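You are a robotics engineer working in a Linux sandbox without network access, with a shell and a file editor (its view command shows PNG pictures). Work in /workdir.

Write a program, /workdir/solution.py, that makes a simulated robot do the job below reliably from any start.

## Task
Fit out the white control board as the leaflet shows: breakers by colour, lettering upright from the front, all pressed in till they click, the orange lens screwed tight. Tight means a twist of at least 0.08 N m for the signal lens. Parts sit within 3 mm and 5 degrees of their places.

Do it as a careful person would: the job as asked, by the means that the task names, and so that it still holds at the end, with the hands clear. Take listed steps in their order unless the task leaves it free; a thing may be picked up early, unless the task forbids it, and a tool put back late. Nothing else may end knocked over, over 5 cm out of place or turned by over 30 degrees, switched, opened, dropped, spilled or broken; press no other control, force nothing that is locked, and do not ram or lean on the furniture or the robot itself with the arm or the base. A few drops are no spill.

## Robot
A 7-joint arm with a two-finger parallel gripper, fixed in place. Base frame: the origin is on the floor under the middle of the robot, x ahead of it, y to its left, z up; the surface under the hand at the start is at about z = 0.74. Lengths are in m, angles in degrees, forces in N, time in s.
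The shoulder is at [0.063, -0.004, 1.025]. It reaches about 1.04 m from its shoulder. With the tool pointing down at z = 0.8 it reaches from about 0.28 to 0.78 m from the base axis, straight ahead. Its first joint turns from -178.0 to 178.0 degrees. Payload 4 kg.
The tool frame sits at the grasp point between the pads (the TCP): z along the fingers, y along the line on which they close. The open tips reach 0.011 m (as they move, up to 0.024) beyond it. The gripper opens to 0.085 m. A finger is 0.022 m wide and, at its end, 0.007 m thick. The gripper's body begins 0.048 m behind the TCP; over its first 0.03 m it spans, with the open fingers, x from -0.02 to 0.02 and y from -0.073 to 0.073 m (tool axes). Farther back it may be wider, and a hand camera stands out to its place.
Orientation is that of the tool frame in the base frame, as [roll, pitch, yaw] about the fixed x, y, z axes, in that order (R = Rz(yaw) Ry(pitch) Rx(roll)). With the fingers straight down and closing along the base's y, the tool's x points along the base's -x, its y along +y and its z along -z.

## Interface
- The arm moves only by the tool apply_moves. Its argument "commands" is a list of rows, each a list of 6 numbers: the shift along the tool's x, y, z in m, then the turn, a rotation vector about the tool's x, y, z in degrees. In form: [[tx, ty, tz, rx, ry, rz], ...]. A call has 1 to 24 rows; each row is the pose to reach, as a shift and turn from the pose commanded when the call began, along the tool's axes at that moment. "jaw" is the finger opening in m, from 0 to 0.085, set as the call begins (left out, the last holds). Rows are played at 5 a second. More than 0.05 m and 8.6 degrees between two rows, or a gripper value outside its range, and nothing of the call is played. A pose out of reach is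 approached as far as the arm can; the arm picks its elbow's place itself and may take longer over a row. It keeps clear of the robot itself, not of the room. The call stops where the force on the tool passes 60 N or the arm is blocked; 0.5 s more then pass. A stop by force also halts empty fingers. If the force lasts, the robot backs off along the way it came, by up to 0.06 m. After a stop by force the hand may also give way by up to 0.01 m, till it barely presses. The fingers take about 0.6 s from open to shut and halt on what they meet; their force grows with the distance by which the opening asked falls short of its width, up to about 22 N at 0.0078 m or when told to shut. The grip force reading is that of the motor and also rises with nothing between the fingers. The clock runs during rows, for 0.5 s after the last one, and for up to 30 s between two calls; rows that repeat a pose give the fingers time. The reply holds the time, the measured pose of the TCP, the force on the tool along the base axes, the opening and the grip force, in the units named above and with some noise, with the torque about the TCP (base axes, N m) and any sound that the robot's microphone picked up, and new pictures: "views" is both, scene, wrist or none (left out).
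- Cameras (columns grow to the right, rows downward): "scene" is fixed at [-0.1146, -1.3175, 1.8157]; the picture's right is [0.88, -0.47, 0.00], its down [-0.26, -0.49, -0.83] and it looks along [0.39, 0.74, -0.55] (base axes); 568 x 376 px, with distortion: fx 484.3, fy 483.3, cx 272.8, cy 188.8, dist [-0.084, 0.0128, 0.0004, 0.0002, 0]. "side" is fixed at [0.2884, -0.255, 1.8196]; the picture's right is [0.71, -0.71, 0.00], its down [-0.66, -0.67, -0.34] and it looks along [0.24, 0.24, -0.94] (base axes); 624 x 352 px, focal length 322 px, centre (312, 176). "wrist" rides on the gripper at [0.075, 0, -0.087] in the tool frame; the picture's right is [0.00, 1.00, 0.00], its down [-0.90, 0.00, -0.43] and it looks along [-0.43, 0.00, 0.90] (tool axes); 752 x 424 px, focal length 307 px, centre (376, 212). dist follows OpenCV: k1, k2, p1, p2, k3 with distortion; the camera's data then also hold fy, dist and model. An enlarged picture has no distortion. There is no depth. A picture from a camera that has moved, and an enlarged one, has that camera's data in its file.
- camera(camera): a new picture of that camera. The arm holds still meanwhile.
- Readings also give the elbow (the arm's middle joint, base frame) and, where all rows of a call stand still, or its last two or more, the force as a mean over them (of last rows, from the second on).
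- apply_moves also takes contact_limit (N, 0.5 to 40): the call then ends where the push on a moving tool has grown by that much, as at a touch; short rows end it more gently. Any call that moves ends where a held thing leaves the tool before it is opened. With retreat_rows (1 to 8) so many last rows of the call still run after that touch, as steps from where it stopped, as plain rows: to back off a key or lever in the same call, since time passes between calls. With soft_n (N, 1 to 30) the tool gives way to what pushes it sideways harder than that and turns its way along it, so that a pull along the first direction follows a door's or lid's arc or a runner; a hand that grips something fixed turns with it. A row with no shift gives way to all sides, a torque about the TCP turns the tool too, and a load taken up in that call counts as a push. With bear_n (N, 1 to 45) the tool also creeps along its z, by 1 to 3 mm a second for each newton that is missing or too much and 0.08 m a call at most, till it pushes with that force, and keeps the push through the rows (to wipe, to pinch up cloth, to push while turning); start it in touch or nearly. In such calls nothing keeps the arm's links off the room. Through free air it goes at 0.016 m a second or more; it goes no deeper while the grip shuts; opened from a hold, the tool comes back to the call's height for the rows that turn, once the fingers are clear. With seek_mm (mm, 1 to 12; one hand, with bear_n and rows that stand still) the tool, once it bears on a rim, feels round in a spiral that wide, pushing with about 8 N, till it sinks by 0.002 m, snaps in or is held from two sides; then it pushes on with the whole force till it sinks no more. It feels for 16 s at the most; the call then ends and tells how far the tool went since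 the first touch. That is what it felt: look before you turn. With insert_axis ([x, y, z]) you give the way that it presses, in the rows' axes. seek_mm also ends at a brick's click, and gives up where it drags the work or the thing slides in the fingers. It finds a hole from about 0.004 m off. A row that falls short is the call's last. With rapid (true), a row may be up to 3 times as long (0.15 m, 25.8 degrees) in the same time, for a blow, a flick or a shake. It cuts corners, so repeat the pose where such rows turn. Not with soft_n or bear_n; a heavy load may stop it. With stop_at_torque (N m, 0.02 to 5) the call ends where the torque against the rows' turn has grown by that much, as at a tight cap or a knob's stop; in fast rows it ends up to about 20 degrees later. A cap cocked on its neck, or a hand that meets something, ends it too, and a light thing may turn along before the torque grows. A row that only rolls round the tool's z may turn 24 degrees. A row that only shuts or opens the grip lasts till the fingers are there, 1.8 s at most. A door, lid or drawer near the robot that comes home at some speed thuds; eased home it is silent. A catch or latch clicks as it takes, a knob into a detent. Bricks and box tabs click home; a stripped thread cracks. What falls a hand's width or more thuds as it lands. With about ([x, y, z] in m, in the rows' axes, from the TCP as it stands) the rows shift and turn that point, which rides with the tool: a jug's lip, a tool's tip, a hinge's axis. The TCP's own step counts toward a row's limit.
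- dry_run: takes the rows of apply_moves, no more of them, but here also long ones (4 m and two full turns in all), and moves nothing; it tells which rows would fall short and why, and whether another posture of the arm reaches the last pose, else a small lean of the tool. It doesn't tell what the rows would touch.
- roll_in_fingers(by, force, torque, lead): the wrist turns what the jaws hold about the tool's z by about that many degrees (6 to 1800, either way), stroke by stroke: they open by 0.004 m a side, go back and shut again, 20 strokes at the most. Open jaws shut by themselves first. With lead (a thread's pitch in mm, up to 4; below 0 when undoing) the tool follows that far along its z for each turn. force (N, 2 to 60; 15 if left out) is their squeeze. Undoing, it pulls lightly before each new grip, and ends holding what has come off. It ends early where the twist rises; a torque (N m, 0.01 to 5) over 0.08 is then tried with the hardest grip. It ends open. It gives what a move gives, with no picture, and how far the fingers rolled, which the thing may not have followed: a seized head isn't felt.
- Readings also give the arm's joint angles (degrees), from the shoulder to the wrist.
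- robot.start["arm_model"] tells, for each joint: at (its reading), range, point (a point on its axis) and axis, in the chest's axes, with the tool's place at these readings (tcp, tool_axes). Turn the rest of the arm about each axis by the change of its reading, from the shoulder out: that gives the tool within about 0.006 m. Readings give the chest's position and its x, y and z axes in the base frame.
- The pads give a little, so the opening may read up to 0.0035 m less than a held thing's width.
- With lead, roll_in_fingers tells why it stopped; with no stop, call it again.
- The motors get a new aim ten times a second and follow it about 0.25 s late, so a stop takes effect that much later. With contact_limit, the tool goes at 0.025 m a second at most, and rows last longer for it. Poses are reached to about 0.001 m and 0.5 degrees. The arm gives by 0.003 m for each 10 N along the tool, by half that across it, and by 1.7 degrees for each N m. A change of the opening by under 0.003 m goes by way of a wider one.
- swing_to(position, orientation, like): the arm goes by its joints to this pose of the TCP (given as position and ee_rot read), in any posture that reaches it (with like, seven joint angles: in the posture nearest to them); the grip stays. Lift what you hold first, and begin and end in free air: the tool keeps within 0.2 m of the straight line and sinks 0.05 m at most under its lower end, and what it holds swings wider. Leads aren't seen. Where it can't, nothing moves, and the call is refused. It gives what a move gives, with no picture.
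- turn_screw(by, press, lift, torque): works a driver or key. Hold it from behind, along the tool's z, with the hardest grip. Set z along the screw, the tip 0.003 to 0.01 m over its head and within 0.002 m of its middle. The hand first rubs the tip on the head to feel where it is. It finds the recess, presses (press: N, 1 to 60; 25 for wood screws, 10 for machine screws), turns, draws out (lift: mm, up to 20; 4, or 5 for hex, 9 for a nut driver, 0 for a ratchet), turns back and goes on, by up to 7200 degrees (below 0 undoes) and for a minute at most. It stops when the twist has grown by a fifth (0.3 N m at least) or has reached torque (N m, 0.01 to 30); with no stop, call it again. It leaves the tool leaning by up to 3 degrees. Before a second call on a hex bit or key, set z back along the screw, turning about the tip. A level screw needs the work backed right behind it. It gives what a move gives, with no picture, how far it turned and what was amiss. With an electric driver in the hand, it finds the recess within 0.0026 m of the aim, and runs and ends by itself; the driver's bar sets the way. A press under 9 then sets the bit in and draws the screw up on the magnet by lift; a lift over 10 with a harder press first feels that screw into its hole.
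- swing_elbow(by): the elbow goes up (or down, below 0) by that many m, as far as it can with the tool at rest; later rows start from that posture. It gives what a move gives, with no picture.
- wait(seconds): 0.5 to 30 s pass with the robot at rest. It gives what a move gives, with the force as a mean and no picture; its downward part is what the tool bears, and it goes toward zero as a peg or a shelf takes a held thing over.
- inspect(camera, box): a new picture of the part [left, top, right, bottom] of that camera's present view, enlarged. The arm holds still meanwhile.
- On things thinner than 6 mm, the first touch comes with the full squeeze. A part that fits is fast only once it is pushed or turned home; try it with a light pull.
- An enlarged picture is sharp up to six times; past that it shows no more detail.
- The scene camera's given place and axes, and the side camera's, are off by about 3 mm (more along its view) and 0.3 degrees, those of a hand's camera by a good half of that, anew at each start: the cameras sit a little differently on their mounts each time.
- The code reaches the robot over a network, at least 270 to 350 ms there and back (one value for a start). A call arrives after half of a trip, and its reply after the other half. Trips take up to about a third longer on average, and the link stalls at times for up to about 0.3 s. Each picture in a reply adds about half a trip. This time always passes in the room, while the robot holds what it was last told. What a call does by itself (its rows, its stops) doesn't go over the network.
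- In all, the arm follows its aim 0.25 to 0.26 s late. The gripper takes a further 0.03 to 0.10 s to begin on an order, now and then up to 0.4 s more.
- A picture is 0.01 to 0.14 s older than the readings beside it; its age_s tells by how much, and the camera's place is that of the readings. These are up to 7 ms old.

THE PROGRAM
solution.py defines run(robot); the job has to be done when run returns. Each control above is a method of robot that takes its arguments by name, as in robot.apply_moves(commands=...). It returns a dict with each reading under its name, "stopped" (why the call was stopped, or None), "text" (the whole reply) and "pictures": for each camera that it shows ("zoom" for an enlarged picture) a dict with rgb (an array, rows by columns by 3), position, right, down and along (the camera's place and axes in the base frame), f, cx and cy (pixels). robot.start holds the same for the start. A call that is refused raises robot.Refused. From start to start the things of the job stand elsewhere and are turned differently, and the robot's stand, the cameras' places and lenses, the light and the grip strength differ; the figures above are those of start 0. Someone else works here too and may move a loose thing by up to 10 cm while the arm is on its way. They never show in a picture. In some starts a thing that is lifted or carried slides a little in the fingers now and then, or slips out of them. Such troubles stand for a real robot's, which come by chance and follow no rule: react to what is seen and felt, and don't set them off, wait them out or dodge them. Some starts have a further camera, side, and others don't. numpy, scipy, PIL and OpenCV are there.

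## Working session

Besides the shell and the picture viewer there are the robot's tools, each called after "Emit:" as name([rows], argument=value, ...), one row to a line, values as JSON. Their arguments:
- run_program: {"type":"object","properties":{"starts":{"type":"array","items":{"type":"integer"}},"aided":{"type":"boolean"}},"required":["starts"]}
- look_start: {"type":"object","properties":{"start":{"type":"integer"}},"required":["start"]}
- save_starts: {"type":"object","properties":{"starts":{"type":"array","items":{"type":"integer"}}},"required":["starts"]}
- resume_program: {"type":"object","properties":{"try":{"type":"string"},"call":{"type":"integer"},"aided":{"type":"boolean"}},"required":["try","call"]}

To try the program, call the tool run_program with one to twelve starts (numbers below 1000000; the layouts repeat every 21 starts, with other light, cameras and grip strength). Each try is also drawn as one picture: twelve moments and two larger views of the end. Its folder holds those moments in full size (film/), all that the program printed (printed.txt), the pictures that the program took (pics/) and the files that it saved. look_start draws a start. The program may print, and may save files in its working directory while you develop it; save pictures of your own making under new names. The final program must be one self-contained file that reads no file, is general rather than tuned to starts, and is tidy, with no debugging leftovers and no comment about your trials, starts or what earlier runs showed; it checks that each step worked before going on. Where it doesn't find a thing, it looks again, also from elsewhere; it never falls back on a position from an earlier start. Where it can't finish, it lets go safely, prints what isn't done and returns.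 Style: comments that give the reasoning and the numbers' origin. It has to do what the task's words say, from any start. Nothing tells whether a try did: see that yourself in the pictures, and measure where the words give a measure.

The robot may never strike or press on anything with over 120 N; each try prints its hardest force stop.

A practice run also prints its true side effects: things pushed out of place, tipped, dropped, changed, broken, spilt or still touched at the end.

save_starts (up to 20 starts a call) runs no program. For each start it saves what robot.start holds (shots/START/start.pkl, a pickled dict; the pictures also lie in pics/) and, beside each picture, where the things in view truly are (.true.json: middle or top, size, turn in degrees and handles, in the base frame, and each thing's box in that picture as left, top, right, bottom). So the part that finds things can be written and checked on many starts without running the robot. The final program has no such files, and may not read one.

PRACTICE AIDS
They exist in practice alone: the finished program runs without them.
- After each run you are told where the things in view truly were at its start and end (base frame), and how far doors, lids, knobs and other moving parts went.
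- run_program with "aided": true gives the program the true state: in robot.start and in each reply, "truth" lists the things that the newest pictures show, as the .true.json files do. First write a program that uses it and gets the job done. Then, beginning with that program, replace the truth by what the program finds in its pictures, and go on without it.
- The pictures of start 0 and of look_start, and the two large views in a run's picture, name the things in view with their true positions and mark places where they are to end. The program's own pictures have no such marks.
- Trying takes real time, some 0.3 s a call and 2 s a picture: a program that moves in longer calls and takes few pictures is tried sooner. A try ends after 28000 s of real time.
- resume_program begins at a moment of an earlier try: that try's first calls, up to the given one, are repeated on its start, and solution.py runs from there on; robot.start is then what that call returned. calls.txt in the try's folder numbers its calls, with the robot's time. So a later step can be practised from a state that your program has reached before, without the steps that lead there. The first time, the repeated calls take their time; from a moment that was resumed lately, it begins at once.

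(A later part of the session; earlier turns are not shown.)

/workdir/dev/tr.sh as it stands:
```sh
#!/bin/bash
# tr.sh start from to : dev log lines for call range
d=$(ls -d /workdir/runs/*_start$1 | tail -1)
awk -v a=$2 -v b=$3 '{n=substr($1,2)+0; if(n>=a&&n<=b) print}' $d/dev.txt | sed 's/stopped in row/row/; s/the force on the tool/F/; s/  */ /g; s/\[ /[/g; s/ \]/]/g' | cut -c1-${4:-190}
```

Emit:
run_program(starts=[66,67,51,52,53,54,55,56], aided=true)

```text
start 66: the program ran to its end; ended at 676 s after 287 calls; force stops 0; side effects: none; picture: runs/015_start66/film.png
truly, at the start (base frame, m): orange breaker middle [0.512, 0.445, 0.77], turned -90.0 degrees; green breaker middle [0.512, -0.065, 0.77], turned -90.0 degrees; yellow breaker middle [0.512, 0.565, 0.77], turned -90.0 degrees; orange breaker middle [0.512, -0.105, 0.77], turned -90.0 degrees; orange breaker middle [0.512, 0.528, 0.771], turned -90.0 degrees; yellow breaker middle [0.512, -0.145, 0.77], turned -90.0 degrees; green breaker middle [0.505, 0.506, 0.763], turned 90.0 degrees; orange breaker middle [0.512, -0.025, 0.77], turned -90.0 degrees; speed controller middle [0.421, 0.209, 0.752], turned 93.0 degrees; speed controller middle [0.604, 0.552, 0.763], turned -13.0 degrees; speed controller middle [0.628, -0.218, 0.752], turned -176.0 degrees; speed controller middle [0.417, 0.06, 0.752], turned -99.0 degrees; robot computer middle [0.515, 0.653, 0.758], turned -49.0 degrees; voltage regulator middle [0.429, -0.016, 0.75], turned 78.0 degrees; robot radio middle [0.764, -0.124, 0.761], turned 57.0 degrees; signal lens middle [0.685, -0.157, 0.77], turned -159.0 degrees
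truly, at the end (base frame, m): orange breaker middle [0.61, 0.249, 0.791], turned -90.0 degrees; green breaker middle [0.55, 0.197, 0.791], turned -90.0 degrees; yellow breaker middle [0.55, 0.223, 0.791], turned -90.0 degrees; orange breaker middle [0.55, 0.249, 0.791], turned -90.0 degrees; orange breaker middle [0.55, 0.171, 0.791], turned -90.0 degrees; yellow breaker middle [0.61, 0.197, 0.791], turned -90.0 degrees; green breaker middle [0.61, 0.223, 0.791], turned -89.0 degrees; orange breaker middle [0.61, 0.171, 0.791], turned -90.0 degrees; speed controller middle [0.546, 0.332, 0.772], turned 90.0 degrees; speed controller middle [0.612, 0.332, 0.772], turned -90.0 degrees; speed controller middle [0.546, 0.088, 0.772], turned -90.0 degrees; speed controller middle [0.612, 0.088, 0.772], turned -90.0 degrees; robot computer middle [0.706, 0.332, 0.772], turned -90.0 degrees; voltage regulator middle [0.706, 0.242, 0.77], turned -90.0 degrees; robot radio middle [0.706, 0.158, 0.77], turned -90.0 degrees; signal lens middle [0.706, 0.067, 0.79], turned -23.0 degrees
  it was felt in regulator ['snap']
  it was felt in radio ['snap']
  the lens: wound 744 h 1.0 twist 0.17 True []
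  trouble: the fingers shut to 22 mm, not 34
  it was felt in speed controller ['snap']
All 16 parts are in.
calls 288 sim 676 real 900 cpu 61

start 67: the program ran to its end; ended at 607 s after 258 calls; force stops 0; side effects: none; picture: runs/015_start67/film.png
truly, at the start (base frame, m): orange breaker middle [0.492, 0.12, 0.756], turned -123.0 degrees; green breaker middle [0.512, -0.365, 0.77], turned -90.0 degrees; yellow breaker middle [0.512, 0.265, 0.77], turned -90.0 degrees; orange breaker middle [0.512, -0.405, 0.77], turned -90.0 degrees; orange breaker middle [0.512, 0.225, 0.77], turned -90.0 degrees; yellow breaker middle [0.512, -0.445, 0.77], turned -90.0 degrees; green breaker middle [0.512, 0.185, 0.77], turned -90.0 degrees; orange breaker middle [0.512, -0.325, 0.77], turned -90.0 degrees; speed controller middle [0.617, 0.203, 0.763], turned -15.0 degrees; speed controller middle [0.752, 0.207, 0.763], turned 130.0 degrees; speed controller middle [0.418, -0.053, 0.752], turned 67.0 degrees; speed controller middle [0.428, -0.433, 0.752], turned 88.0 degrees; robot computer middle [0.633, 0.296, 0.763], turned 47.0 degrees; voltage regulator middle [0.806, -0.342, 0.75], turned 175.0 degrees; robot radio middle [0.537, -0.533, 0.75], turned -124.0 degrees; signal lens middle [0.64, -0.445, 0.77], turned -90.0 degrees
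truly, at the end (base frame, m): orange breaker middle [0.55, -0.129, 0.791], turned 90.0 degrees; green breaker middle [0.55, -0.103, 0.791], turned -90.0 degrees; yellow breaker middle [0.55, -0.077, 0.791], turned -90.0 degrees; orange breaker middle [0.61, -0.129, 0.791], turned -90.0 degrees; orange breaker middle [0.55, -0.051, 0.791], turned -90.0 degrees; yellow breaker middle [0.61, -0.103, 0.791], turned -90.0 degrees; green breaker middle [0.61, -0.077, 0.791], turned -90.0 degrees; orange breaker middle [0.61, -0.051, 0.791], turned -90.0 degrees; speed controller middle [0.612, 0.032, 0.772], turned -90.0 degrees; speed controller middle [0.546, 0.032, 0.772], turned 90.0 degrees; speed controller middle [0.612, -0.212, 0.772], turned 90.0 degrees; speed controller middle [0.546, -0.212, 0.772], turned 90.0 degrees; robot computer middle [0.706, 0.032, 0.772], turned -90.0 degrees; voltage regulator middle [0.706, -0.058, 0.77], turned -90.0 degrees; robot radio middle [0.706, -0.142, 0.77], turned -90.0 degrees; signal lens middle [0.706, -0.233, 0.79], turned 40.0 degrees
  the lens: wound 718 h -1.8 twist 0.16 True []
  it was felt in speed controller ['snap']
  it was pressed yellow breaker True
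All 16 parts are in.
calls 259 sim 607 real 792 cpu 56

start 51: the program ran to its end; ended at 623 s after 265 calls; force stops 0; side effects: none; picture: runs/015_start51/film.png
truly, at the start (base frame, m): orange breaker middle [0.577, 0.116, 0.756], turned -38.0 degrees; green breaker middle [0.562, -0.365, 0.77], turned -90.0 degrees; yellow breaker middle [0.562, 0.265, 0.77], turned -90.0 degrees; orange breaker middle [0.562, -0.405, 0.77], turned -90.0 degrees; orange breaker middle [0.562, 0.225, 0.77], turned -90.0 degrees; yellow breaker middle [0.562, -0.445, 0.77], turned -90.0 degrees; green breaker middle [0.562, 0.185, 0.77], turned -90.0 degrees; orange breaker middle [0.562, -0.325, 0.77], turned -90.0 degrees; speed controller middle [0.514, 0.346, 0.752], turned 143.0 degrees; speed controller middle [0.47, 0.207, 0.752], turned -66.0 degrees; speed controller middle [0.701, -0.511, 0.752], turned -5.0 degrees; speed controller middle [0.468, -0.17, 0.752], turned -145.0 degrees; robot computer middle [0.677, 0.308, 0.763], turned 103.0 degrees; voltage regulator middle [0.505, -0.468, 0.757], turned -116.0 degrees; robot radio middle [0.791, -0.463, 0.761], turned 56.0 degrees; signal lens middle [0.71, -0.432, 0.77], turned 33.0 degrees
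truly, at the end (base frame, m): orange breaker middle [0.6, -0.129, 0.791], turned -90.0 degrees; green breaker middle [0.6, -0.103, 0.791], turned -90.0 degrees; yellow breaker middle [0.6, -0.077, 0.791], turned -90.0 degrees; orange breaker middle [0.66, -0.129, 0.791], turned -90.0 degrees; orange breaker middle [0.6, -0.051, 0.791], turned -90.0 degrees; yellow breaker middle [0.66, -0.103, 0.791], turned -90.0 degrees; green breaker middle [0.66, -0.077, 0.791], turned -90.0 degrees; orange breaker middle [0.66, -0.051, 0.791], turned -90.0 degrees; speed controller middle [0.596, 0.032, 0.772], turned 90.0 degrees; speed controller middle [0.662, 0.032, 0.772], turned -90.0 degrees; speed controller middle [0.596, -0.212, 0.772], turned -90.0 degrees; speed controller middle [0.662, -0.212, 0.772], turned -90.0 degrees; robot computer middle [0.756, 0.032, 0.772], turned -90.0 degrees; voltage regulator middle [0.756, -0.058, 0.77], turned -90.0 degrees; robot radio middle [0.756, -0.142, 0.77], turned -90.0 degrees; signal lens middle [0.756, -0.233, 0.79], turned 116.0 degrees
  the lens: wound 716 h 0.0 twist 0.25 True []
  it was felt in green breaker ['snap']
All 16 parts are in.
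calls 266 sim 622 real 849 cpu 68

start 52: the program ran to its end; ended at 593 s after 257 calls; force stops 0; side effects: none; picture: runs/015_start52/film.png
truly, at the start (base frame, m): orange breaker middle [0.512, 0.145, 0.77], turned -90.0 degrees; green breaker middle [0.512, -0.365, 0.77], turned -90.0 degrees; yellow breaker middle [0.512, 0.265, 0.77], turned -90.0 degrees; orange breaker middle [0.512, -0.405, 0.77], turned -90.0 degrees; orange breaker middle [0.512, 0.225, 0.77], turned -90.0 degrees; yellow breaker middle [0.512, -0.445, 0.77], turned -90.0 degrees; green breaker middle [0.512, 0.185, 0.77], turned -90.0 degrees; orange breaker middle [0.512, -0.325, 0.77], turned -90.0 degrees; speed controller middle [0.445, 0.114, 0.752], turned -92.0 degrees; speed controller middle [0.603, 0.324, 0.76], turned 44.0 degrees; speed controller middle [0.8, -0.479, 0.758], turned 126.0 degrees; speed controller middle [0.442, -0.472, 0.752], turned -77.0 degrees; robot computer middle [0.47, 0.353, 0.752], turned 28.0 degrees; voltage regulator middle [0.622, -0.337, 0.761], turned 58.0 degrees; robot radio middle [0.705, -0.324, 0.761], turned 42.0 degrees; signal lens middle [0.64, -0.445, 0.77], turned -90.0 degrees
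truly, at the end (base frame, m): orange breaker middle [0.61, -0.051, 0.791], turned -90.0 degrees; green breaker middle [0.55, -0.103, 0.791], turned -90.0 degrees; yellow breaker middle [0.55, -0.077, 0.791], turned -90.0 degrees; orange breaker middle [0.55, -0.129, 0.791], turned -90.0 degrees; orange breaker middle [0.55, -0.051, 0.791], turned -90.0 degrees; yellow breaker middle [0.61, -0.103, 0.791], turned -90.0 degrees; green breaker middle [0.61, -0.077, 0.791], turned -90.0 degrees; orange breaker middle [0.61, -0.129, 0.791], turned -90.0 degrees; speed controller middle [0.612, 0.032, 0.772], turned -90.0 degrees; speed controller middle [0.546, 0.032, 0.772], turned 90.0 degrees; speed controller middle [0.546, -0.212, 0.772], turned 90.0 degrees; speed controller middle [0.612, -0.212, 0.772], turned -90.0 degrees; robot computer middle [0.706, 0.032, 0.772], turned -90.0 degrees; voltage regulator middle [0.706, -0.058, 0.77], turned -90.0 degrees; robot radio middle [0.706, -0.142, 0.77], turned -90.0 degrees; signal lens middle [0.706, -0.233, 0.79], turned 36.0 degrees
  the lens: wound 738 h 0.1 twist 0.32 True []
All 16 parts are in.
calls 258 sim 593 real 774 cpu 62

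start 53: the program ran to its end; ended at 585 s after 242 calls; force stops 0; side effects: none; picture: runs/015_start53/film.png
truly, at the start (base frame, m): orange breaker middle [0.512, 0.345, 0.77], turned -90.0 degrees; green breaker middle [0.512, -0.165, 0.77], turned -90.0 degrees; yellow breaker middle [0.512, 0.465, 0.77], turned -90.0 degrees; orange breaker middle [0.512, -0.205, 0.77], turned -90.0 degrees; orange breaker middle [0.512, 0.425, 0.77], turned -90.0 degrees; yellow breaker middle [0.512, -0.245, 0.77], turned -90.0 degrees; green breaker middle [0.512, 0.385, 0.77], turned -90.0 degrees; orange breaker middle [0.512, -0.125, 0.77], turned -90.0 degrees; speed controller middle [0.741, 0.471, 0.763], turned 165.0 degrees; speed controller middle [0.52, 0.519, 0.761], turned 21.0 degrees; speed controller middle [0.413, -0.235, 0.752], turned 54.0 degrees; speed controller middle [0.614, -0.286, 0.763], turned 20.0 degrees; robot computer middle [0.601, 0.38, 0.763], turned 157.0 degrees; voltage regulator middle [0.797, -0.294, 0.75], turned -107.0 degrees; robot radio middle [0.777, -0.192, 0.76], turned 160.0 degrees; signal lens middle [0.695, -0.264, 0.77], turned -43.0 degrees
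truly, at the end (base frame, m): orange breaker middle [0.61, 0.149, 0.791], turned -90.0 degrees; green breaker middle [0.55, 0.097, 0.791], turned -90.0 degrees; yellow breaker middle [0.55, 0.123, 0.791], turned -90.0 degrees; orange breaker middle [0.55, 0.071, 0.791], turned -90.0 degrees; orange breaker middle [0.55, 0.149, 0.791], turned -90.0 degrees; yellow breaker middle [0.61, 0.097, 0.791], turned -90.0 degrees; green breaker middle [0.61, 0.123, 0.791], turned -90.0 degrees; orange breaker middle [0.61, 0.071, 0.791], turned -90.0 degrees; speed controller middle [0.612, 0.232, 0.772], turned 90.0 degrees; speed controller middle [0.546, 0.232, 0.772], turned 90.0 degrees; speed controller middle [0.546, -0.012, 0.772], turned 90.0 degrees; speed controller middle [0.612, -0.012, 0.772], turned 90.0 degrees; robot computer middle [0.706, 0.232, 0.772], turned -90.0 degrees; voltage regulator middle [0.706, 0.142, 0.77], turned -90.0 degrees; robot radio middle [0.706, 0.058, 0.77], turned -90.0 degrees; signal lens middle [0.706, -0.033, 0.79], turned 124.0 degrees
  trouble: the fingers met something 10 mm short of the grip
  the lens: wound 721 h 0.2 twist 0.22 True []
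  it was felt in speed controller ['snap']
  it was felt in speed controller ['snap']
All 16 parts are in.
calls 243 sim 585 real 793 cpu 63

start 54: the program ran to its end; ended at 1070 s after 475 calls; force stops 0; side effects: none; picture: runs/015_start54/film.png
truly, at the start (base frame, m): orange breaker middle [0.512, 0.095, 0.77], turned -90.0 degrees; green breaker middle [0.512, -0.415, 0.77], turned -90.0 degrees; yellow breaker middle [0.512, 0.215, 0.77], turned -90.0 degrees; orange breaker middle [0.512, -0.455, 0.77], turned -90.0 degrees; orange breaker middle [0.457, 0.198, 0.75], turned 177.0 degrees; yellow breaker middle [0.512, -0.495, 0.77], turned -90.0 degrees; green breaker middle [0.512, 0.135, 0.77], turned -90.0 degrees; orange breaker middle [0.512, -0.375, 0.77], turned -90.0 degrees; speed controller middle [0.505, 0.299, 0.752], turned 47.0 degrees; speed controller middle [0.59, 0.296, 0.758], turned 71.0 degrees; speed controller middle [0.417, -0.258, 0.752], turned -58.0 degrees; speed controller middle [0.766, -0.416, 0.763], turned 120.0 degrees; robot computer middle [0.763, 0.178, 0.763], turned 35.0 degrees; voltage regulator middle [0.597, -0.405, 0.761], turned -150.0 degrees; robot radio middle [0.434, -0.343, 0.756], turned -13.0 degrees; signal lens middle [0.63, -0.499, 0.77], turned 152.0 degrees
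truly, at the end (base frame, m): orange breaker middle [0.61, -0.101, 0.791], turned -90.0 degrees; green breaker middle [0.55, -0.153, 0.791], turned -90.0 degrees; yellow breaker middle [0.55, -0.127, 0.791], turned -90.0 degrees; orange breaker middle [0.55, -0.101, 0.791], turned -90.0 degrees; orange breaker middle [0.55, -0.179, 0.791], turned -89.0 degrees; yellow breaker middle [0.61, -0.153, 0.791], turned -90.0 degrees; green breaker middle [0.61, -0.127, 0.791], turned -90.0 degrees; orange breaker middle [0.61, -0.179, 0.791], turned -90.0 degrees; speed controller middle [0.546, -0.018, 0.772], turned 90.0 degrees; speed controller middle [0.546, -0.262, 0.772], turned 90.0 degrees; speed controller middle [0.612, -0.018, 0.772], turned -90.0 degrees; speed controller middle [0.612, -0.262, 0.772], turned 90.0 degrees; robot computer middle [0.706, -0.018, 0.772], turned -90.0 degrees; voltage regulator middle [0.706, -0.108, 0.77], turned -90.0 degrees; robot radio middle [0.706, -0.192, 0.77], turned -90.0 degrees; signal lens middle [0.706, -0.283, 0.79], turned -91.0 degrees
  the lens: wound 714 h 0.3 twist 0.18 True []
  it was felt in speed controller ['snap']
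  it stopped 1.0 mm short without a click; lifting it to measure again
  it was pressed orange breaker False
  trouble: it did not click
  it stopped -0.1 mm short without a click; lifting it to measure again
  it was pressed orange breaker False
  trouble: it did not click
  it stopped 1.3 mm short without a click; lifting it to measure again
  it was pressed orange breaker False
  trouble: it did not click
  it stopped 0.2 mm short without a click; lifting it to measure again
  it was pressed orange breaker False
  trouble: it did not click
  it stopped 0.4 mm short without a click; lifting it to measure again
  it was pressed orange breaker False
  trouble: it did not click
  it stopped 0.1 mm short without a click; lifting it to measure again
  it was pressed orange breaker False
  trouble: it did not click
  it was pressed yellow breaker True
  it stopped 1.1 mm short without a click; lifting it to measure again
  it was pressed orange breaker False
  trouble: it did not click
  it was felt in orange breaker ['snap']
All 16 parts are in.
calls 476 sim 1070 real 1309 cpu 82

start 55: the program ran to its end; ended at 861 s after 335 calls; force stops 0; side effects: none; picture: runs/015_start55/film.png
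truly, at the start (base frame, m): orange breaker middle [0.512, 0.245, 0.77], turned -90.0 degrees; green breaker middle [0.512, -0.265, 0.77], turned -90.0 degrees; yellow breaker middle [0.512, 0.365, 0.77], turned -90.0 degrees; orange breaker middle [0.512, -0.305, 0.77], turned -90.0 degrees; orange breaker middle [0.512, 0.325, 0.77], turned -90.0 degrees; yellow breaker middle [0.532, -0.412, 0.745], turned -141.0 degrees; green breaker middle [0.512, 0.285, 0.77], turned -90.0 degrees; orange breaker middle [0.512, -0.225, 0.77], turned -90.0 degrees; speed controller middle [0.447, 0.375, 0.759], turned 55.0 degrees; speed controller middle [0.62, 0.372, 0.763], turned 10.0 degrees; speed controller middle [0.416, -0.136, 0.752], turned 143.0 degrees; speed controller middle [0.587, -0.435, 0.752], turned 106.0 degrees; robot computer middle [0.768, 0.307, 0.763], turned 105.0 degrees; voltage regulator middle [0.682, -0.218, 0.761], turned 133.0 degrees; robot radio middle [0.485, -0.433, 0.75], turned 127.0 degrees; signal lens middle [0.64, -0.345, 0.77], turned -90.0 degrees
truly, at the end (base frame, m): orange breaker middle [0.61, 0.049, 0.791], turned -90.0 degrees; green breaker middle [0.55, -0.003, 0.791], turned -90.0 degrees; yellow breaker middle [0.61, -0.003, 0.791], turned -90.0 degrees; orange breaker middle [0.55, -0.029, 0.791], turned -90.0 degrees; orange breaker middle [0.55, 0.049, 0.791], turned -90.0 degrees; yellow breaker middle [0.55, 0.023, 0.791], turned -90.0 degrees; green breaker middle [0.61, 0.023, 0.791], turned -90.0 degrees; orange breaker middle [0.61, -0.029, 0.791], turned -90.0 degrees; speed controller middle [0.546, 0.132, 0.772], turned 90.0 degrees; speed controller middle [0.612, 0.132, 0.772], turned 90.0 degrees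; speed controller middle [0.612, -0.112, 0.772], turned 90.0 degrees; speed controller middle [0.546, -0.112, 0.772], turned 90.0 degrees; robot computer middle [0.78, 0.309, 0.761], turned 102.0 degrees; voltage regulator middle [0.706, 0.042, 0.77], turned -90.0 degrees; robot radio middle [0.706, -0.042, 0.77], turned -90.0 degrees; signal lens middle [0.706, -0.133, 0.79], turned 94.0 degrees
  the arm unwound [20. 15. -7. 75.  2. 90. -4.]
  trouble: the fingers shut to 44 mm, not 56
  trouble: no grip reaches it
  trouble: no grip reaches it
  trouble: no grip reaches it
  trouble: no grip reaches it
  trouble: no grip reaches it
  the lens: wound 720 h 2.0 twist 0.35 True []
  it was felt in orange breaker ['snap']
  it was pressed green breaker True
  trouble: no grip reaches it
  trouble: no grip reaches it
  trouble: no grip reaches it
  trouble: no grip reaches it
  trouble: no grip reaches it
  trouble: no grip reaches it
Not done: computer for the frame at (126, 122)
calls 336 sim 861 real 1080 cpu 93

start 56: the program ran to its end; ended at 746 s after 297 calls; force stops 0; side effects: none; picture: runs/015_start56/film.png
truly, at the start (base frame, m): orange breaker middle [0.495, 0.305, 0.756], turned -106.0 degrees; green breaker middle [0.512, -0.165, 0.77], turned -90.0 degrees; yellow breaker middle [0.512, 0.465, 0.77], turned -90.0 degrees; orange breaker middle [0.512, -0.205, 0.77], turned -90.0 degrees; orange breaker middle [0.512, 0.425, 0.77], turned -90.0 degrees; yellow breaker middle [0.512, -0.245, 0.77], turned -90.0 degrees; green breaker middle [0.512, 0.385, 0.77], turned -90.0 degrees; orange breaker middle [0.512, -0.125, 0.77], turned -90.0 degrees; speed controller middle [0.725, 0.475, 0.763], turned 122.0 degrees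; speed controller middle [0.422, 0.155, 0.752], turned 92.0 degrees; speed controller middle [0.649, -0.126, 0.763], turned -135.0 degrees; speed controller middle [0.67, -0.32, 0.758], turned 103.0 degrees; robot computer middle [0.607, 0.52, 0.761], turned 161.0 degrees; voltage regulator middle [0.818, -0.142, 0.75], turned -21.0 degrees; robot radio middle [0.419, -0.139, 0.75], turned -27.0 degrees; signal lens middle [0.64, -0.245, 0.77], turned -90.0 degrees
truly, at the end (base frame, m): orange breaker middle [0.55, 0.071, 0.791], turned 90.0 degrees; green breaker middle [0.55, 0.097, 0.791], turned -90.0 degrees; yellow breaker middle [0.55, 0.123, 0.791], turned -90.0 degrees; orange breaker middle [0.61, 0.071, 0.791], turned -90.0 degrees; orange breaker middle [0.55, 0.149, 0.791], turned -90.0 degrees; yellow breaker middle [0.61, 0.097, 0.791], turned -90.0 degrees; green breaker middle [0.61, 0.123, 0.791], turned -90.0 degrees; orange breaker middle [0.61, 0.149, 0.791], turned -90.0 degrees; speed controller middle [0.546, 0.232, 0.772], turned 90.0 degrees; speed controller middle [0.612, 0.232, 0.772], turned 90.0 degrees; speed controller middle [0.611, -0.012, 0.772], turned -90.0 degrees; speed controller middle [0.545, -0.012, 0.772], turned 90.0 degrees; robot computer middle [0.706, 0.232, 0.772], turned -90.0 degrees; voltage regulator middle [0.706, 0.142, 0.77], turned -90.0 degrees; robot radio middle [0.706, 0.058, 0.77], turned -90.0 degrees; signal lens middle [0.705, -0.033, 0.79], turned -15.0 degrees
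  trouble: the fingers shut to 45 mm, not 56
  it was felt in computer []
  the lens: wound 816 h -0.1 twist 0.20 True []
  it was felt in speed controller ['snap']
  trouble: the yellow breaker is not where it was
  trouble: the yellow breaker is not where it was
All 16 parts are in.
calls 298 sim 746 real 1030 cpu 103
```

```bash
cd /workdir/dev; bash tr.sh 55 8 30 200 | grep -v 'found' | head -24; echo; grep -n "found computer" ../runs/015_start55/dev.txt ../runs/015_start55/*/dev.txt 2>/dev/null | cut -c1-150; echo; bash tr.sh 56 8 40 200 | grep -v 'found [^c]' | head -20
```

```text
[11 70] the arm unwound [20. 15. -7. 75. 2. 90. -4.]
[12 74] refit computer True [0.2 0.3 -0.1 0. 0. 0.] 3 [3.41, 0.63, 0.94, 0.25] at [188. 297.3 3.9] tilt 0
[12 74] computer for the frame at (126, 122)
[18 85] trouble: the fingers shut to 44 mm, not 56
[20 91] agree computer -1.30 
[20 91] refit computer True [11. 1.8 -1.7 -1.8 15.6 -2.8] 1 [2.82, 0.8, 0.93, 0.0] at [199. 299.1 2.2] tilt 16
[21 96] refit computer True [-0. 0.3 -0.6 0.7 -0.4 0.2] 2 [2.37, 0.7, 0.93, 0.0] at [199. 299.3 1.6] tilt 15
[21 96] trouble: no grip reaches it
[23 102] refit computer True [-0. -0. 0.1 -0.1 -0. 0.] 3 [2.87, 0.84, 0.93, 0.0] at [199. 299.3 1.7] tilt 15
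[24 106] refit computer True [-0.1 0.1 0. 0.9 0.1 0.2] 3 [2.44, 0.71, 0.93, 0.0] at [198.8 299.4 1.7] tilt 15
[30 127] trouble: no grip reaches it

../runs/015_start55/dev.txt:1:[8 28]     found computer [187.8 297.    4. ] tilt 0 2

[8 28] found computer [27.2 409.3 2.1] tilt 13 2
[9 63] refit computer True [-0.1 -0. 0.3 -1.4 -1. -0.1] 3 [2.26, 0.36, 0.94, 0.25] at [27.1 409.2 2.5] tilt 15
[9 63] computer for the frame at (126, 122)
[15 74] trouble: the fingers shut to 45 mm, not 56
[17 79] agree computer 0.78 
[17 79] agree computer 0.85 
[17 79] refit computer True [3.3 0.3 -1.1 2.2 2.3 4.2] 1 [2.36, 0.63, 0.94, 0.0] at [30.3 409.5 1.3] tilt 13
[18 84] refit computer True [-0. -0. 0.2 -1.1 0.9 0.] 2 [3.49, 0.68, 0.96, 0.0] at [30.3 409.5 1.5] tilt 14
[19 89] refit computer True [-0.1 -0.1 0.5 -1. 0.2 -0.1] 3 [2.9, 0.7, 0.94, 0.0] at [30.2 409.4 2.] tilt 15
[19 89] computer for the frame at (126, 122)
[23 97] picked cost 10.2 w 56/70 lean 34 open 57.8 miss [-0.3 0.2 -0.2 -0. -0.2 0.] F [-0.2 0.7 0.6] j [60. 76. 12. 29. 23. 73. -78.]
[25 104] hold doubt 0.0 [-0.1 0.2 1.1 0.2 0. 0.1] open 56.9 TRUE [-0.8 1.3 2.5] tilt 6/0
[29 110] at [-0.6 0.1 5.2] tilt 0.3 F [-0.9 -0.6 0.6] M [0.0, 0.09, 0.05] [] row 7: F lean 30
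[30 124] it was felt in computer []
[30 124] at [-0.4 -0.6 2.8] tilt 1.1 F [-0.8 0.5 6.2] M [0.01, 0.07, 0.03] [] row 3: it sank and bears agai lean 31
[31 128] at [0.7 -0.3 -0.3] tilt 1.5 F [3.4 1.6 -2.7] M [0.08, 0.06, -0.21] ['snap'] row 10: F lean 31
[35 137] refit regulator True [0.3 0.2 -0.2 -0. 0. -0.5] 3 [5.08, 0.88, 1.0, 0.25] at [238.1 -251.9 -9.2] tilt 0
[35 137] regulator for the frame at (126, 32)
[39 145] picked cost 3.5 w 32/46 lean 15 open 32.0 miss [-0. -1. -0.4 -0.3 0.3 0.1] F [0. 0.2 0.2] j [-1. 69. 25. 43. -24. 56. -3.]
[40 149] hold doubt 0.0 [0. 0.2 0.1 -0.1 0. 0.3] open 32.0 TRUE [0.1 -0. 0.4] tilt 0/0
```

```bash
cd /workdir/dev; bash tr.sh 54 170 262 190 | grep -v agree | tail -42
```

```text
[170 399] picked cost 1.8 w 10/24 lean 0 open 10.0 miss [0. -0.7 -0.2 -0.3 0.2 0.] F [0.2 -0.9 -0.] j [-37. 59. 20. 59. -19. 64. 56.]
[171 403] hold doubt 0.0 [-0. -0.1 -0.1 0. -0. -0.2] open 10.0 TRUE [-0.8 -0.3 -1.5] tilt 1/0
[177 411] at [0.4 -0.1 -0.2] tilt 0.1 F [0.9 0.2 0.3] M [0.11, -0.12, -0.02] ['snap'] row 8: F lean 0
[181 418] refit orange breaker True [-0.1 0. -0.1 -0.2 -0.9 -0.3] 3 [2.83, 0.67, 0.88, 0.0] at [-126.6 337.9 -10.4] tilt 73
[181 418] orange breaker for the slot at (-30, -39)
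[185 426] picked cost 9.5 w 30/44 lean 28 open 30.2 miss [0.6 0.1 -1.4 0.2 -0.1 -0.] F [-0. -0.2 0.1] j [24. 57. 9. 76. -16. 76. -12.]
[186 432] hold doubt 0.0 [-0. -0.1 -0.2 0. -0.1 -0.] open 30.2 TRUE [4.6 0.4 -5.7] tilt 180/0
[192 440] at [0.2 1. 0.8] tilt 0.2 F [-0.9 -0.2 -0.1] M [0.03, 0.02, -0.02] [] row 8: F lean 45
[193 442] at [0.1 0.4 1.] tilt 0.5 F [-0.3 1.2 0.3] M [0.0, 0.02, -0.02] [] row 7: F lean 46
[193 442] it stopped 1.0 mm short without a click; lifting it to measure again
[194 444] hold doubt 0.5 [-0.4 0. -0.4 0. -0.1 -0.] open 30.2 TRUE [5.4 0.5 -5.5] tilt 179/0
[200 452] at [0.2 -0.3 0.8] tilt 0.1 F [0.3 0. 0.9] M [0.03, -0.06, 0.01] [] row 7: F lean 45
[201 455] at [0.1 -0.5 0.9] tilt 0.4 F [0.2 0.4 0.8] M [0.0, -0.01, 0.04] [] row 7: F lean 46
[206 466] it was pressed orange breaker False
[206 466] trouble: it did not click
[210 477] refit orange breaker False [0. 0. 0. 0. 0. 0.] 0 [1.9, 0.23, 0.77, 1.25] at [-30. -39. 35.5] tilt 0
[211 481] refit orange breaker True [0.2 1.8 0.6 -9.3 2.3 0.1] 1 [2.54, 0.77, 0.94, 0.8] at [-29.8 -37.2 36.1] tilt 10
[212 485] refit orange breaker True [0.2 -2.1 -0.6 9.6 -2.2 0.1] 2 [2.37, 0.58, 0.73, 1.25] at [-29.6 -39.3 35.5] tilt 0
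[212 485] orange breaker for the slot at (-30, -39)
[216 493] picked cost 2.4 w 10/24 lean 0 open 10.1 miss [0.2 0.2 -0.2 0.2 -0. -0.] F [0.1 -0.1 -0.2] j [-23. 44. -4. 88. 4. 48. 18.]
[217 495] hold doubt 0.0 [0. 0. 0.2 -0. 0. -0.] open 10.1 TRUE [-0. -0.3 -8.2] tilt 180/1
[221 502] at [0.3 -0.4 -0.] tilt 0.3 F [-0.1 0.2 0.1] M [0.01, 0.03, -0.01] [] row 9: F lean 0
[222 504] at [0.6 -0.5 -0.] tilt 0.3 F [-0.1 -0.6 0.2] M [0.01, -0.01, 0.01] [] row 7: F lean 0
[222 504] it stopped -0.1 mm short without a click; lifting it to measure again
[223 506] hold doubt 0.5 [0. -0. 0.1 -0. 0. -0.1] open 10.1 TRUE [-0.3 -0.1 -8.3] tilt 180/1
[226 512] at [0.2 -0.1 -0.3] tilt 0.2 F [-0.1 -0.4 -0.2] M [-0.01, -0.03, 0.02] [] row 11: F lean 0
[227 515] at [-0.3 0.1 -0.3] tilt 0.2 F [-0.3 0.2 -0.3] M [0.04, -0.01, 0.0] [] row 7: F lean 0
[232 527] it was pressed orange breaker False
[232 527] trouble: it did not click
[236 538] refit orange breaker False [0. 0. 0. 0. 0. 0.] 0 [2.06, 0.36, 0.77, 1.25] at [-30. -39. 35.5] tilt 0
[237 542] refit orange breaker True [0.1 -0. 0. 0. 0.1 0.1] 1 [2.55, 0.55, 0.77, 1.25] at [-29.9 -39. 35.5] tilt 0
[244 566] refit orange breaker True [1.8 0.3 0.5 6.2 -4.7 177.7] 1 [2.36, 0.74, 0.94, 0.8] at [-28.1 -38.7 36.] tilt 5
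[244 566] orange breaker for the slot at (-30, -39)
[248 575] picked cost 3.2 w 10/24 lean 5 open 10.1 miss [-0.4 0.4 0.6 -0.4 0. -0.1] F [0.1 0.2 0.] j [-36. 50. -27. 82. 22. 58. 2.]
[249 577] hold doubt 0.0 [-0. -0.1 -0.1 -0. -0. -0.1] open 10.1 TRUE [-2.2 0.3 -7.7] tilt 176/0
[255 585] at [-0. -0.2 1.6] tilt 0.3 F [-0.7 0.7 -0.3] M [-0.02, 0.03, -0.02] [] row 8: F lean 0
[256 587] at [-0.3 0.6 1.3] tilt 0.1 F [-0.4 0.1 1.] M [0.0, 0.01, -0.01] [] row 7: F lean 0
[256 587] it stopped 1.3 mm short without a click; lifting it to measure again
[257 590] hold doubt 0.5 [-0. -0.1 -0.8 -0. -0. -0.] open 10.1 TRUE [-1.3 0.6 -7.5] tilt 176/1
```

```bash
cd /workdir; wc -l src/*.py dev/rec.py; ls runs | tail -30; cat src/a_base.py
```

```text
   283 src/a_base.py
   295 src/b_models.py
   228 src/c_sight.py
    75 src/d_board.py
   342 src/e_parts.py
   333 src/f_plan.py
   412 src/g_hand.py
   230 src/h_job.py
    82 dev/rec.py
  2280 total
011_start27
012_start28
012_start29
012_start30
012_start31
012_start32
012_start33
012_start34
012_start35
012_start36
012_start37
012_start38
012_start39
013_start42
014_start43
014_start44
014_start45
014_start46
014_start47
014_start48
014_start49
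014_start50
015_start51
015_start52
015_start53
015_start54
015_start55
015_start56
015_start66
015_start67
"""Fit out the control board as its leaflet shows.

The hand camera finds the board and the loose parts by fitting models of them
to its pictures. Each part is then gripped, measured again in the fingers, set
into its place and pressed till it clicks; the lens is screwed on instead.

Lengths are in mm and angles in degrees; only the Arm class talks metres.
A pose is a 4 x 4 matrix, and most helpers also take a stack of them.
"""
import itertools

import cv2
import numpy as np
from scipy.spatial.transform import Rotation

EX, EY, EZ = np.eye(3)


class Trouble(Exception):
    """A step did not work; the message says what was seen or felt."""


# ---------------------------------------------------------------- geometry

def turn(vector):
    """Rotation matrix of a rotation vector in degrees."""
    vector = np.array(vector, float)
    flat = Rotation.from_rotvec(vector.reshape(-1, 3), degrees=True)
    return flat.as_matrix().reshape(vector.shape[:-1] + (3, 3))


def turn_vector(R):
    return Rotation.from_matrix(np.array(R)).as_rotvec(degrees=True)


def about(axis, angle):
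    return turn(np.asarray(angle, float)[..., None] * axis)


def pose(R=np.eye(3), p=np.zeros(3)):
    R, p = np.asarray(R, float), np.asarray(p, float)
    T = np.zeros(np.broadcast_shapes(R.shape[:-2], p.shape[:-1]) + (4, 4))
    T[..., :3, :3], T[..., :3, 3], T[..., 3, 3] = R, p, 1
    return T


def inverse(T):
    R = np.swapaxes(T[..., :3, :3], -1, -2)
    return pose(R, -(R @ T[..., :3, 3:])[..., 0])


def place(T, points):
    """Points of a frame, seen from outside it."""
    return points @ np.swapaxes(T[..., :3, :3], -1, -2) + T[..., None, :3, 3]


def shifted(T, by):
    return pose(T[..., :3, :3], T[..., :3, 3] + by)


def turned(T, R, pivot):
    """T turned by R (outer axes) about a point."""
    arm = (T[..., :3, 3] - pivot)[..., None]
    return pose(R @ T[..., :3, :3], pivot + (R @ arm)[..., 0])


def length(v):
    return np.linalg.norm(v, axis=-1)


def unit(v):
    return v / np.maximum(length(v), 1e-9)[..., None]


def angle_between(a, b):
    return np.degrees(np.arctan2(length(np.cross(a, b)), np.sum(a * b, -1)))


def swing(a, b):
    """Rotation vector of the shortest turn from direction a to direction b."""
    return unit(np.cross(a, b)) * angle_between(a, b)[..., None]


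def difference(A, B):
    """How far two poses are apart, in mm and in degrees."""
    return (length(A[:3, 3] - B[:3, 3]),
            length(turn_vector(A[:3, :3].T @ B[:3, :3])))


def wrap(angle):
    return (angle + 180) % 360 - 180


def nudged(T, step):
    """T shifted, and turned about its own origin, both along the outer axes."""
    return pose(turn(step[3:]) @ T[:3, :3], T[:3, 3] + step[:3])


def nearest_on(path, T):
    """The pose on a path of rows that lies nearest to T."""
    starts, legs = path[:-1, :3, 3], np.diff(path[:, :3, 3], axis=0)
    t = np.clip(np.sum((T[:3, 3] - starts) * legs, 1) / (length(legs) ** 2 + 1e-9), 0, 1)
    points = starts + legs * t[:, None]
    row = length(points - T[:3, 3]).argmin()
    return pose(path[row + 1, :3, :3], points[row])


# --------------------------------------------------------------------- arm

# Link lengths as the arm model at the start gives them.
SHOULDER = np.array([60.0, 0.0, 1025.0])
UPPER_ARM, FOREARM, WRIST_TO_TCP = 420.8, 314.3, 309.5
# The stated 0.78 m with the tool down puts the wrist 725 mm from the shoulder;
# a little is kept in hand for corrections.
REACH = 717.0
# Joints 6 and 7 end at 117 and 175 degrees.
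BEND_LIMIT, ROLL_LIMIT = 108.0, 165.0
# A wrist that comes straight or bends upward may flip over, and is then stuck.
LEAST_DROOP = 12.0
TOOL_DOWN = np.diag([-1.0, 1.0, -1.0])
# The leaflet, the tallest thing, ends at z = 1010, and a swing may sink by 50 mm.
SAFE_HEIGHT = 1120.0
# Just under the 50 mm and 8.6 degrees that a row may take.
ROW_MM, ROW_DEG, ROWS_A_CALL = 47.0, 8.2, 24


def tool_down(yaw, pitch=0.0):
    """Fingers down; a positive pitch tips them away from the camera's side."""
    return about(EZ, yaw) @ about(EY, -pitch) @ TOOL_DOWN


def wrist_of(T):
    return T[..., :3, 3] - WRIST_TO_TCP * T[..., :3, 2] - SHOULDER


def wrist_joints(T):
    """Joints 6 and 7 for a tool pose, with the elbow straight up, and the part
    of that bend which is downward rather than to the side."""
    wrist = wrist_of(T)
    span = np.clip(length(wrist), 200, UPPER_ARM + FOREARM - 0.1)
    ahead = unit(wrist)
    up = unit(EZ - ahead * ahead[..., 2:])
    along = (span ** 2 + UPPER_ARM ** 2 - FOREARM ** 2) / (2 * span)
    rise = np.sqrt(UPPER_ARM ** 2 - along ** 2)
    forearm = unit(ahead * (span - along)[..., None] - up * rise[..., None])
    hinge = np.cross(T[..., :3, 2], forearm)
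    roll = np.arctan2(-np.sum(hinge * T[..., :3, 0], -1),
                      np.sum(hinge * T[..., :3, 1], -1))
    bend = angle_between(forearm, T[..., :3, 2])
    return bend, np.degrees(roll), bend * np.sum(unit(hinge) * np.cross(ahead, up), -1)


def reachable(T, slack=0.0):
    bend, roll, droop = wrist_joints(T)
    return ((length(wrist_of(T)) <= REACH + slack) & (np.abs(roll) <= ROLL_LIMIT + slack)
            & (bend <= BEND_LIMIT + slack) & (droop >= LEAST_DROOP - slack))


def within_reach(T):
    """T drawn towards the shoulder, at its height, till the arm reaches it."""
    wrist = wrist_of(T)
    room = np.sqrt(np.maximum(REACH ** 2 - wrist[..., 2] ** 2, 0))
    level = wrist * [1, 1, 0]
    return shifted(T, -unit(level) * np.maximum(length(level) - room, 0)[..., None])


def lean_and_yaw(T):
    lean = swing(-EZ, T[:3, 2])
    upright = turn(-lean) @ T[:3, :3] @ TOOL_DOWN
    return lean, np.degrees(np.arctan2(upright[1, 0], upright[0, 0]))


def line(A, B, roll=None, step=ROW_MM):
    """Row poses from A to B. Given joint 7 at A, the hand yaws the way round
    that keeps that joint furthest from its ends; otherwise the short way."""
    (lean_a, yaw_a), (lean_b, yaw_b) = lean_and_yaw(A), lean_and_yaw(B)
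    shift, tip = B[:3, 3] - A[:3, 3], lean_b - lean_a
    short = wrap(yaw_b - yaw_a)

    def rows(yaw):
        # Lean and yaw partly add up, by the sine of half the lean.
        mix = np.sin(np.radians(max(length(lean_a), length(lean_b))) / 2)
        sweep = np.sqrt(tip @ tip + yaw ** 2 + 2 * mix * length(tip) * abs(yaw))
        count = int(np.ceil(max(length(shift) / step, sweep / ROW_DEG, 1e-6)))
        t = np.arange(1, count + 1) / count
        R = turn(lean_a + tip * t[:, None]) @ about(EZ, yaw_a + yaw * t) @ TOOL_DOWN
        return pose(R, A[:3, 3] + shift * t[:, None])

    if roll is None:
        return rows(short)
    ways = [rows(short), rows(short - np.copysign(360, short))]
    return min(ways, key=lambda way: abs(roll_after(way, roll)))


def roll_after(path, roll):
    """Joint 7 at the end of a path that begins with it at roll."""
    return np.unwrap(np.r_[roll, wrist_joints(path)[1]], period=360)[-1]


class Arm:
    """The robot's calls, in mm and in base-frame poses.

    Rows count from the commanded pose, which no reading gives, so it is carried
    along here as the aim."""

    def __init__(self, robot):
        self.robot = robot
        self.sounds = []
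        self.note(robot.start)
        self.aim = self.pose

    def note(self, reply):
        self.reply = reply
        R = Rotation.from_euler('xyz', reply['ee_rot'], degrees=True).as_matrix()
        self.pose = pose(R, 1000 * np.array(reply['position']))
        self.opening = 1000 * reply['opening']
        self.force = np.array(reply.get('mean force', reply['force']))
        self.roll = reply['joint angles'][6]
        self.stopped = reply.get('stopped') or next((key for key in reply if 'out of reach' in key), None)
        if reply.get('heard'):
            self.sounds.append(str(reply['heard']))

    def heard(self, sound):
        return any(sound in entry for entry in self.sounds)

    def play(self, path, hold=0, jaw=None, picture=False, **options):
        """Play poses as rows. Returns why the robot stopped early, or None."""
        path = list(path) + [path[-1]] * hold
        if jaw is not None:
            options['jaw'] = float(np.clip(jaw, 0, 85)) / 1000
        while path:
            chunk, path = np.array(path[:ROWS_A_CALL]), path[ROWS_A_CALL:]
            steps = inverse(self.aim) @ chunk
            rows = np.c_[steps[:, :3, 3] / 1000, turn_vector(steps[:, :3, :3])]
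            views = 'wrist' if picture and not path else 'none'
            self.note(self.robot.apply_moves(commands=rows.tolist(), views=views, **options))
            if self.stopped:
                on_line = "on the row's line" in self.stopped
                self.aim = nearest_on(np.r_[self.aim[None], chunk], self.pose) if on_line else self.pose
                break
            self.aim = chunk[-1]
        return self.stopped

    def move(self, goal, step=ROW_MM, **options):
        return self.play(line(self.aim, goal, step=step), **options)

    def shift(self, by, **options):
        return self.move(shifted(self.aim, by), **options)

    def set_jaw(self, opening):
        return self.play([self.aim], jaw=opening)

    def take_bearing(self):
        """Friction leaves the tool up to 1.5 mm off the commanded pose, by much the
        same as long as it keeps its direction. Counting the next rows from where it
        truly is takes that error out."""
        self.aim = self.pose

    def swing_to(self, goal):
        """Go by the joints, into the elbow-up posture that the plans assume."""
        bend, roll, _ = wrist_joints(goal)
        heading = np.degrees(np.arctan2(*wrist_of(goal)[1::-1]))
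        self.note(self.robot.swing_to(
            position=(goal[:3, 3] / 1000).tolist(),
            orientation=Rotation.from_matrix(goal[:3, :3]).as_euler('xyz', degrees=True).tolist(),
            like=[float(heading), 20, 0, 70, 0, float(bend), float(roll)]))
        self.aim = self.pose

    def twisted(self):
        """How far joint 7 is from where the plans assume it. The elbow drifts sideways
        as the hand turns and takes that joint along; a flipped wrist adds a half turn."""
        return abs(wrap(self.roll - wrist_joints(self.pose)[1]))

    def raise_elbow(self):
        if self.twisted() > 15:
            self.note(self.robot.swing_elbow(by=0.3))
            self.aim = self.pose

    def unwind(self):
        """Rise over everything and swing into a plain posture there."""
        self.move(within_reach(shifted(self.aim, max(SAFE_HEIGHT - self.aim[2, 3], 0) * EZ)))
        ahead = unit(self.pose[:3, 3] * [1, 1, 0])
        self.swing_to(pose(tool_down(np.degrees(np.arctan2(ahead[1], ahead[0])) - 180), 480 * ahead + SAFE_HEIGHT * EZ))
```

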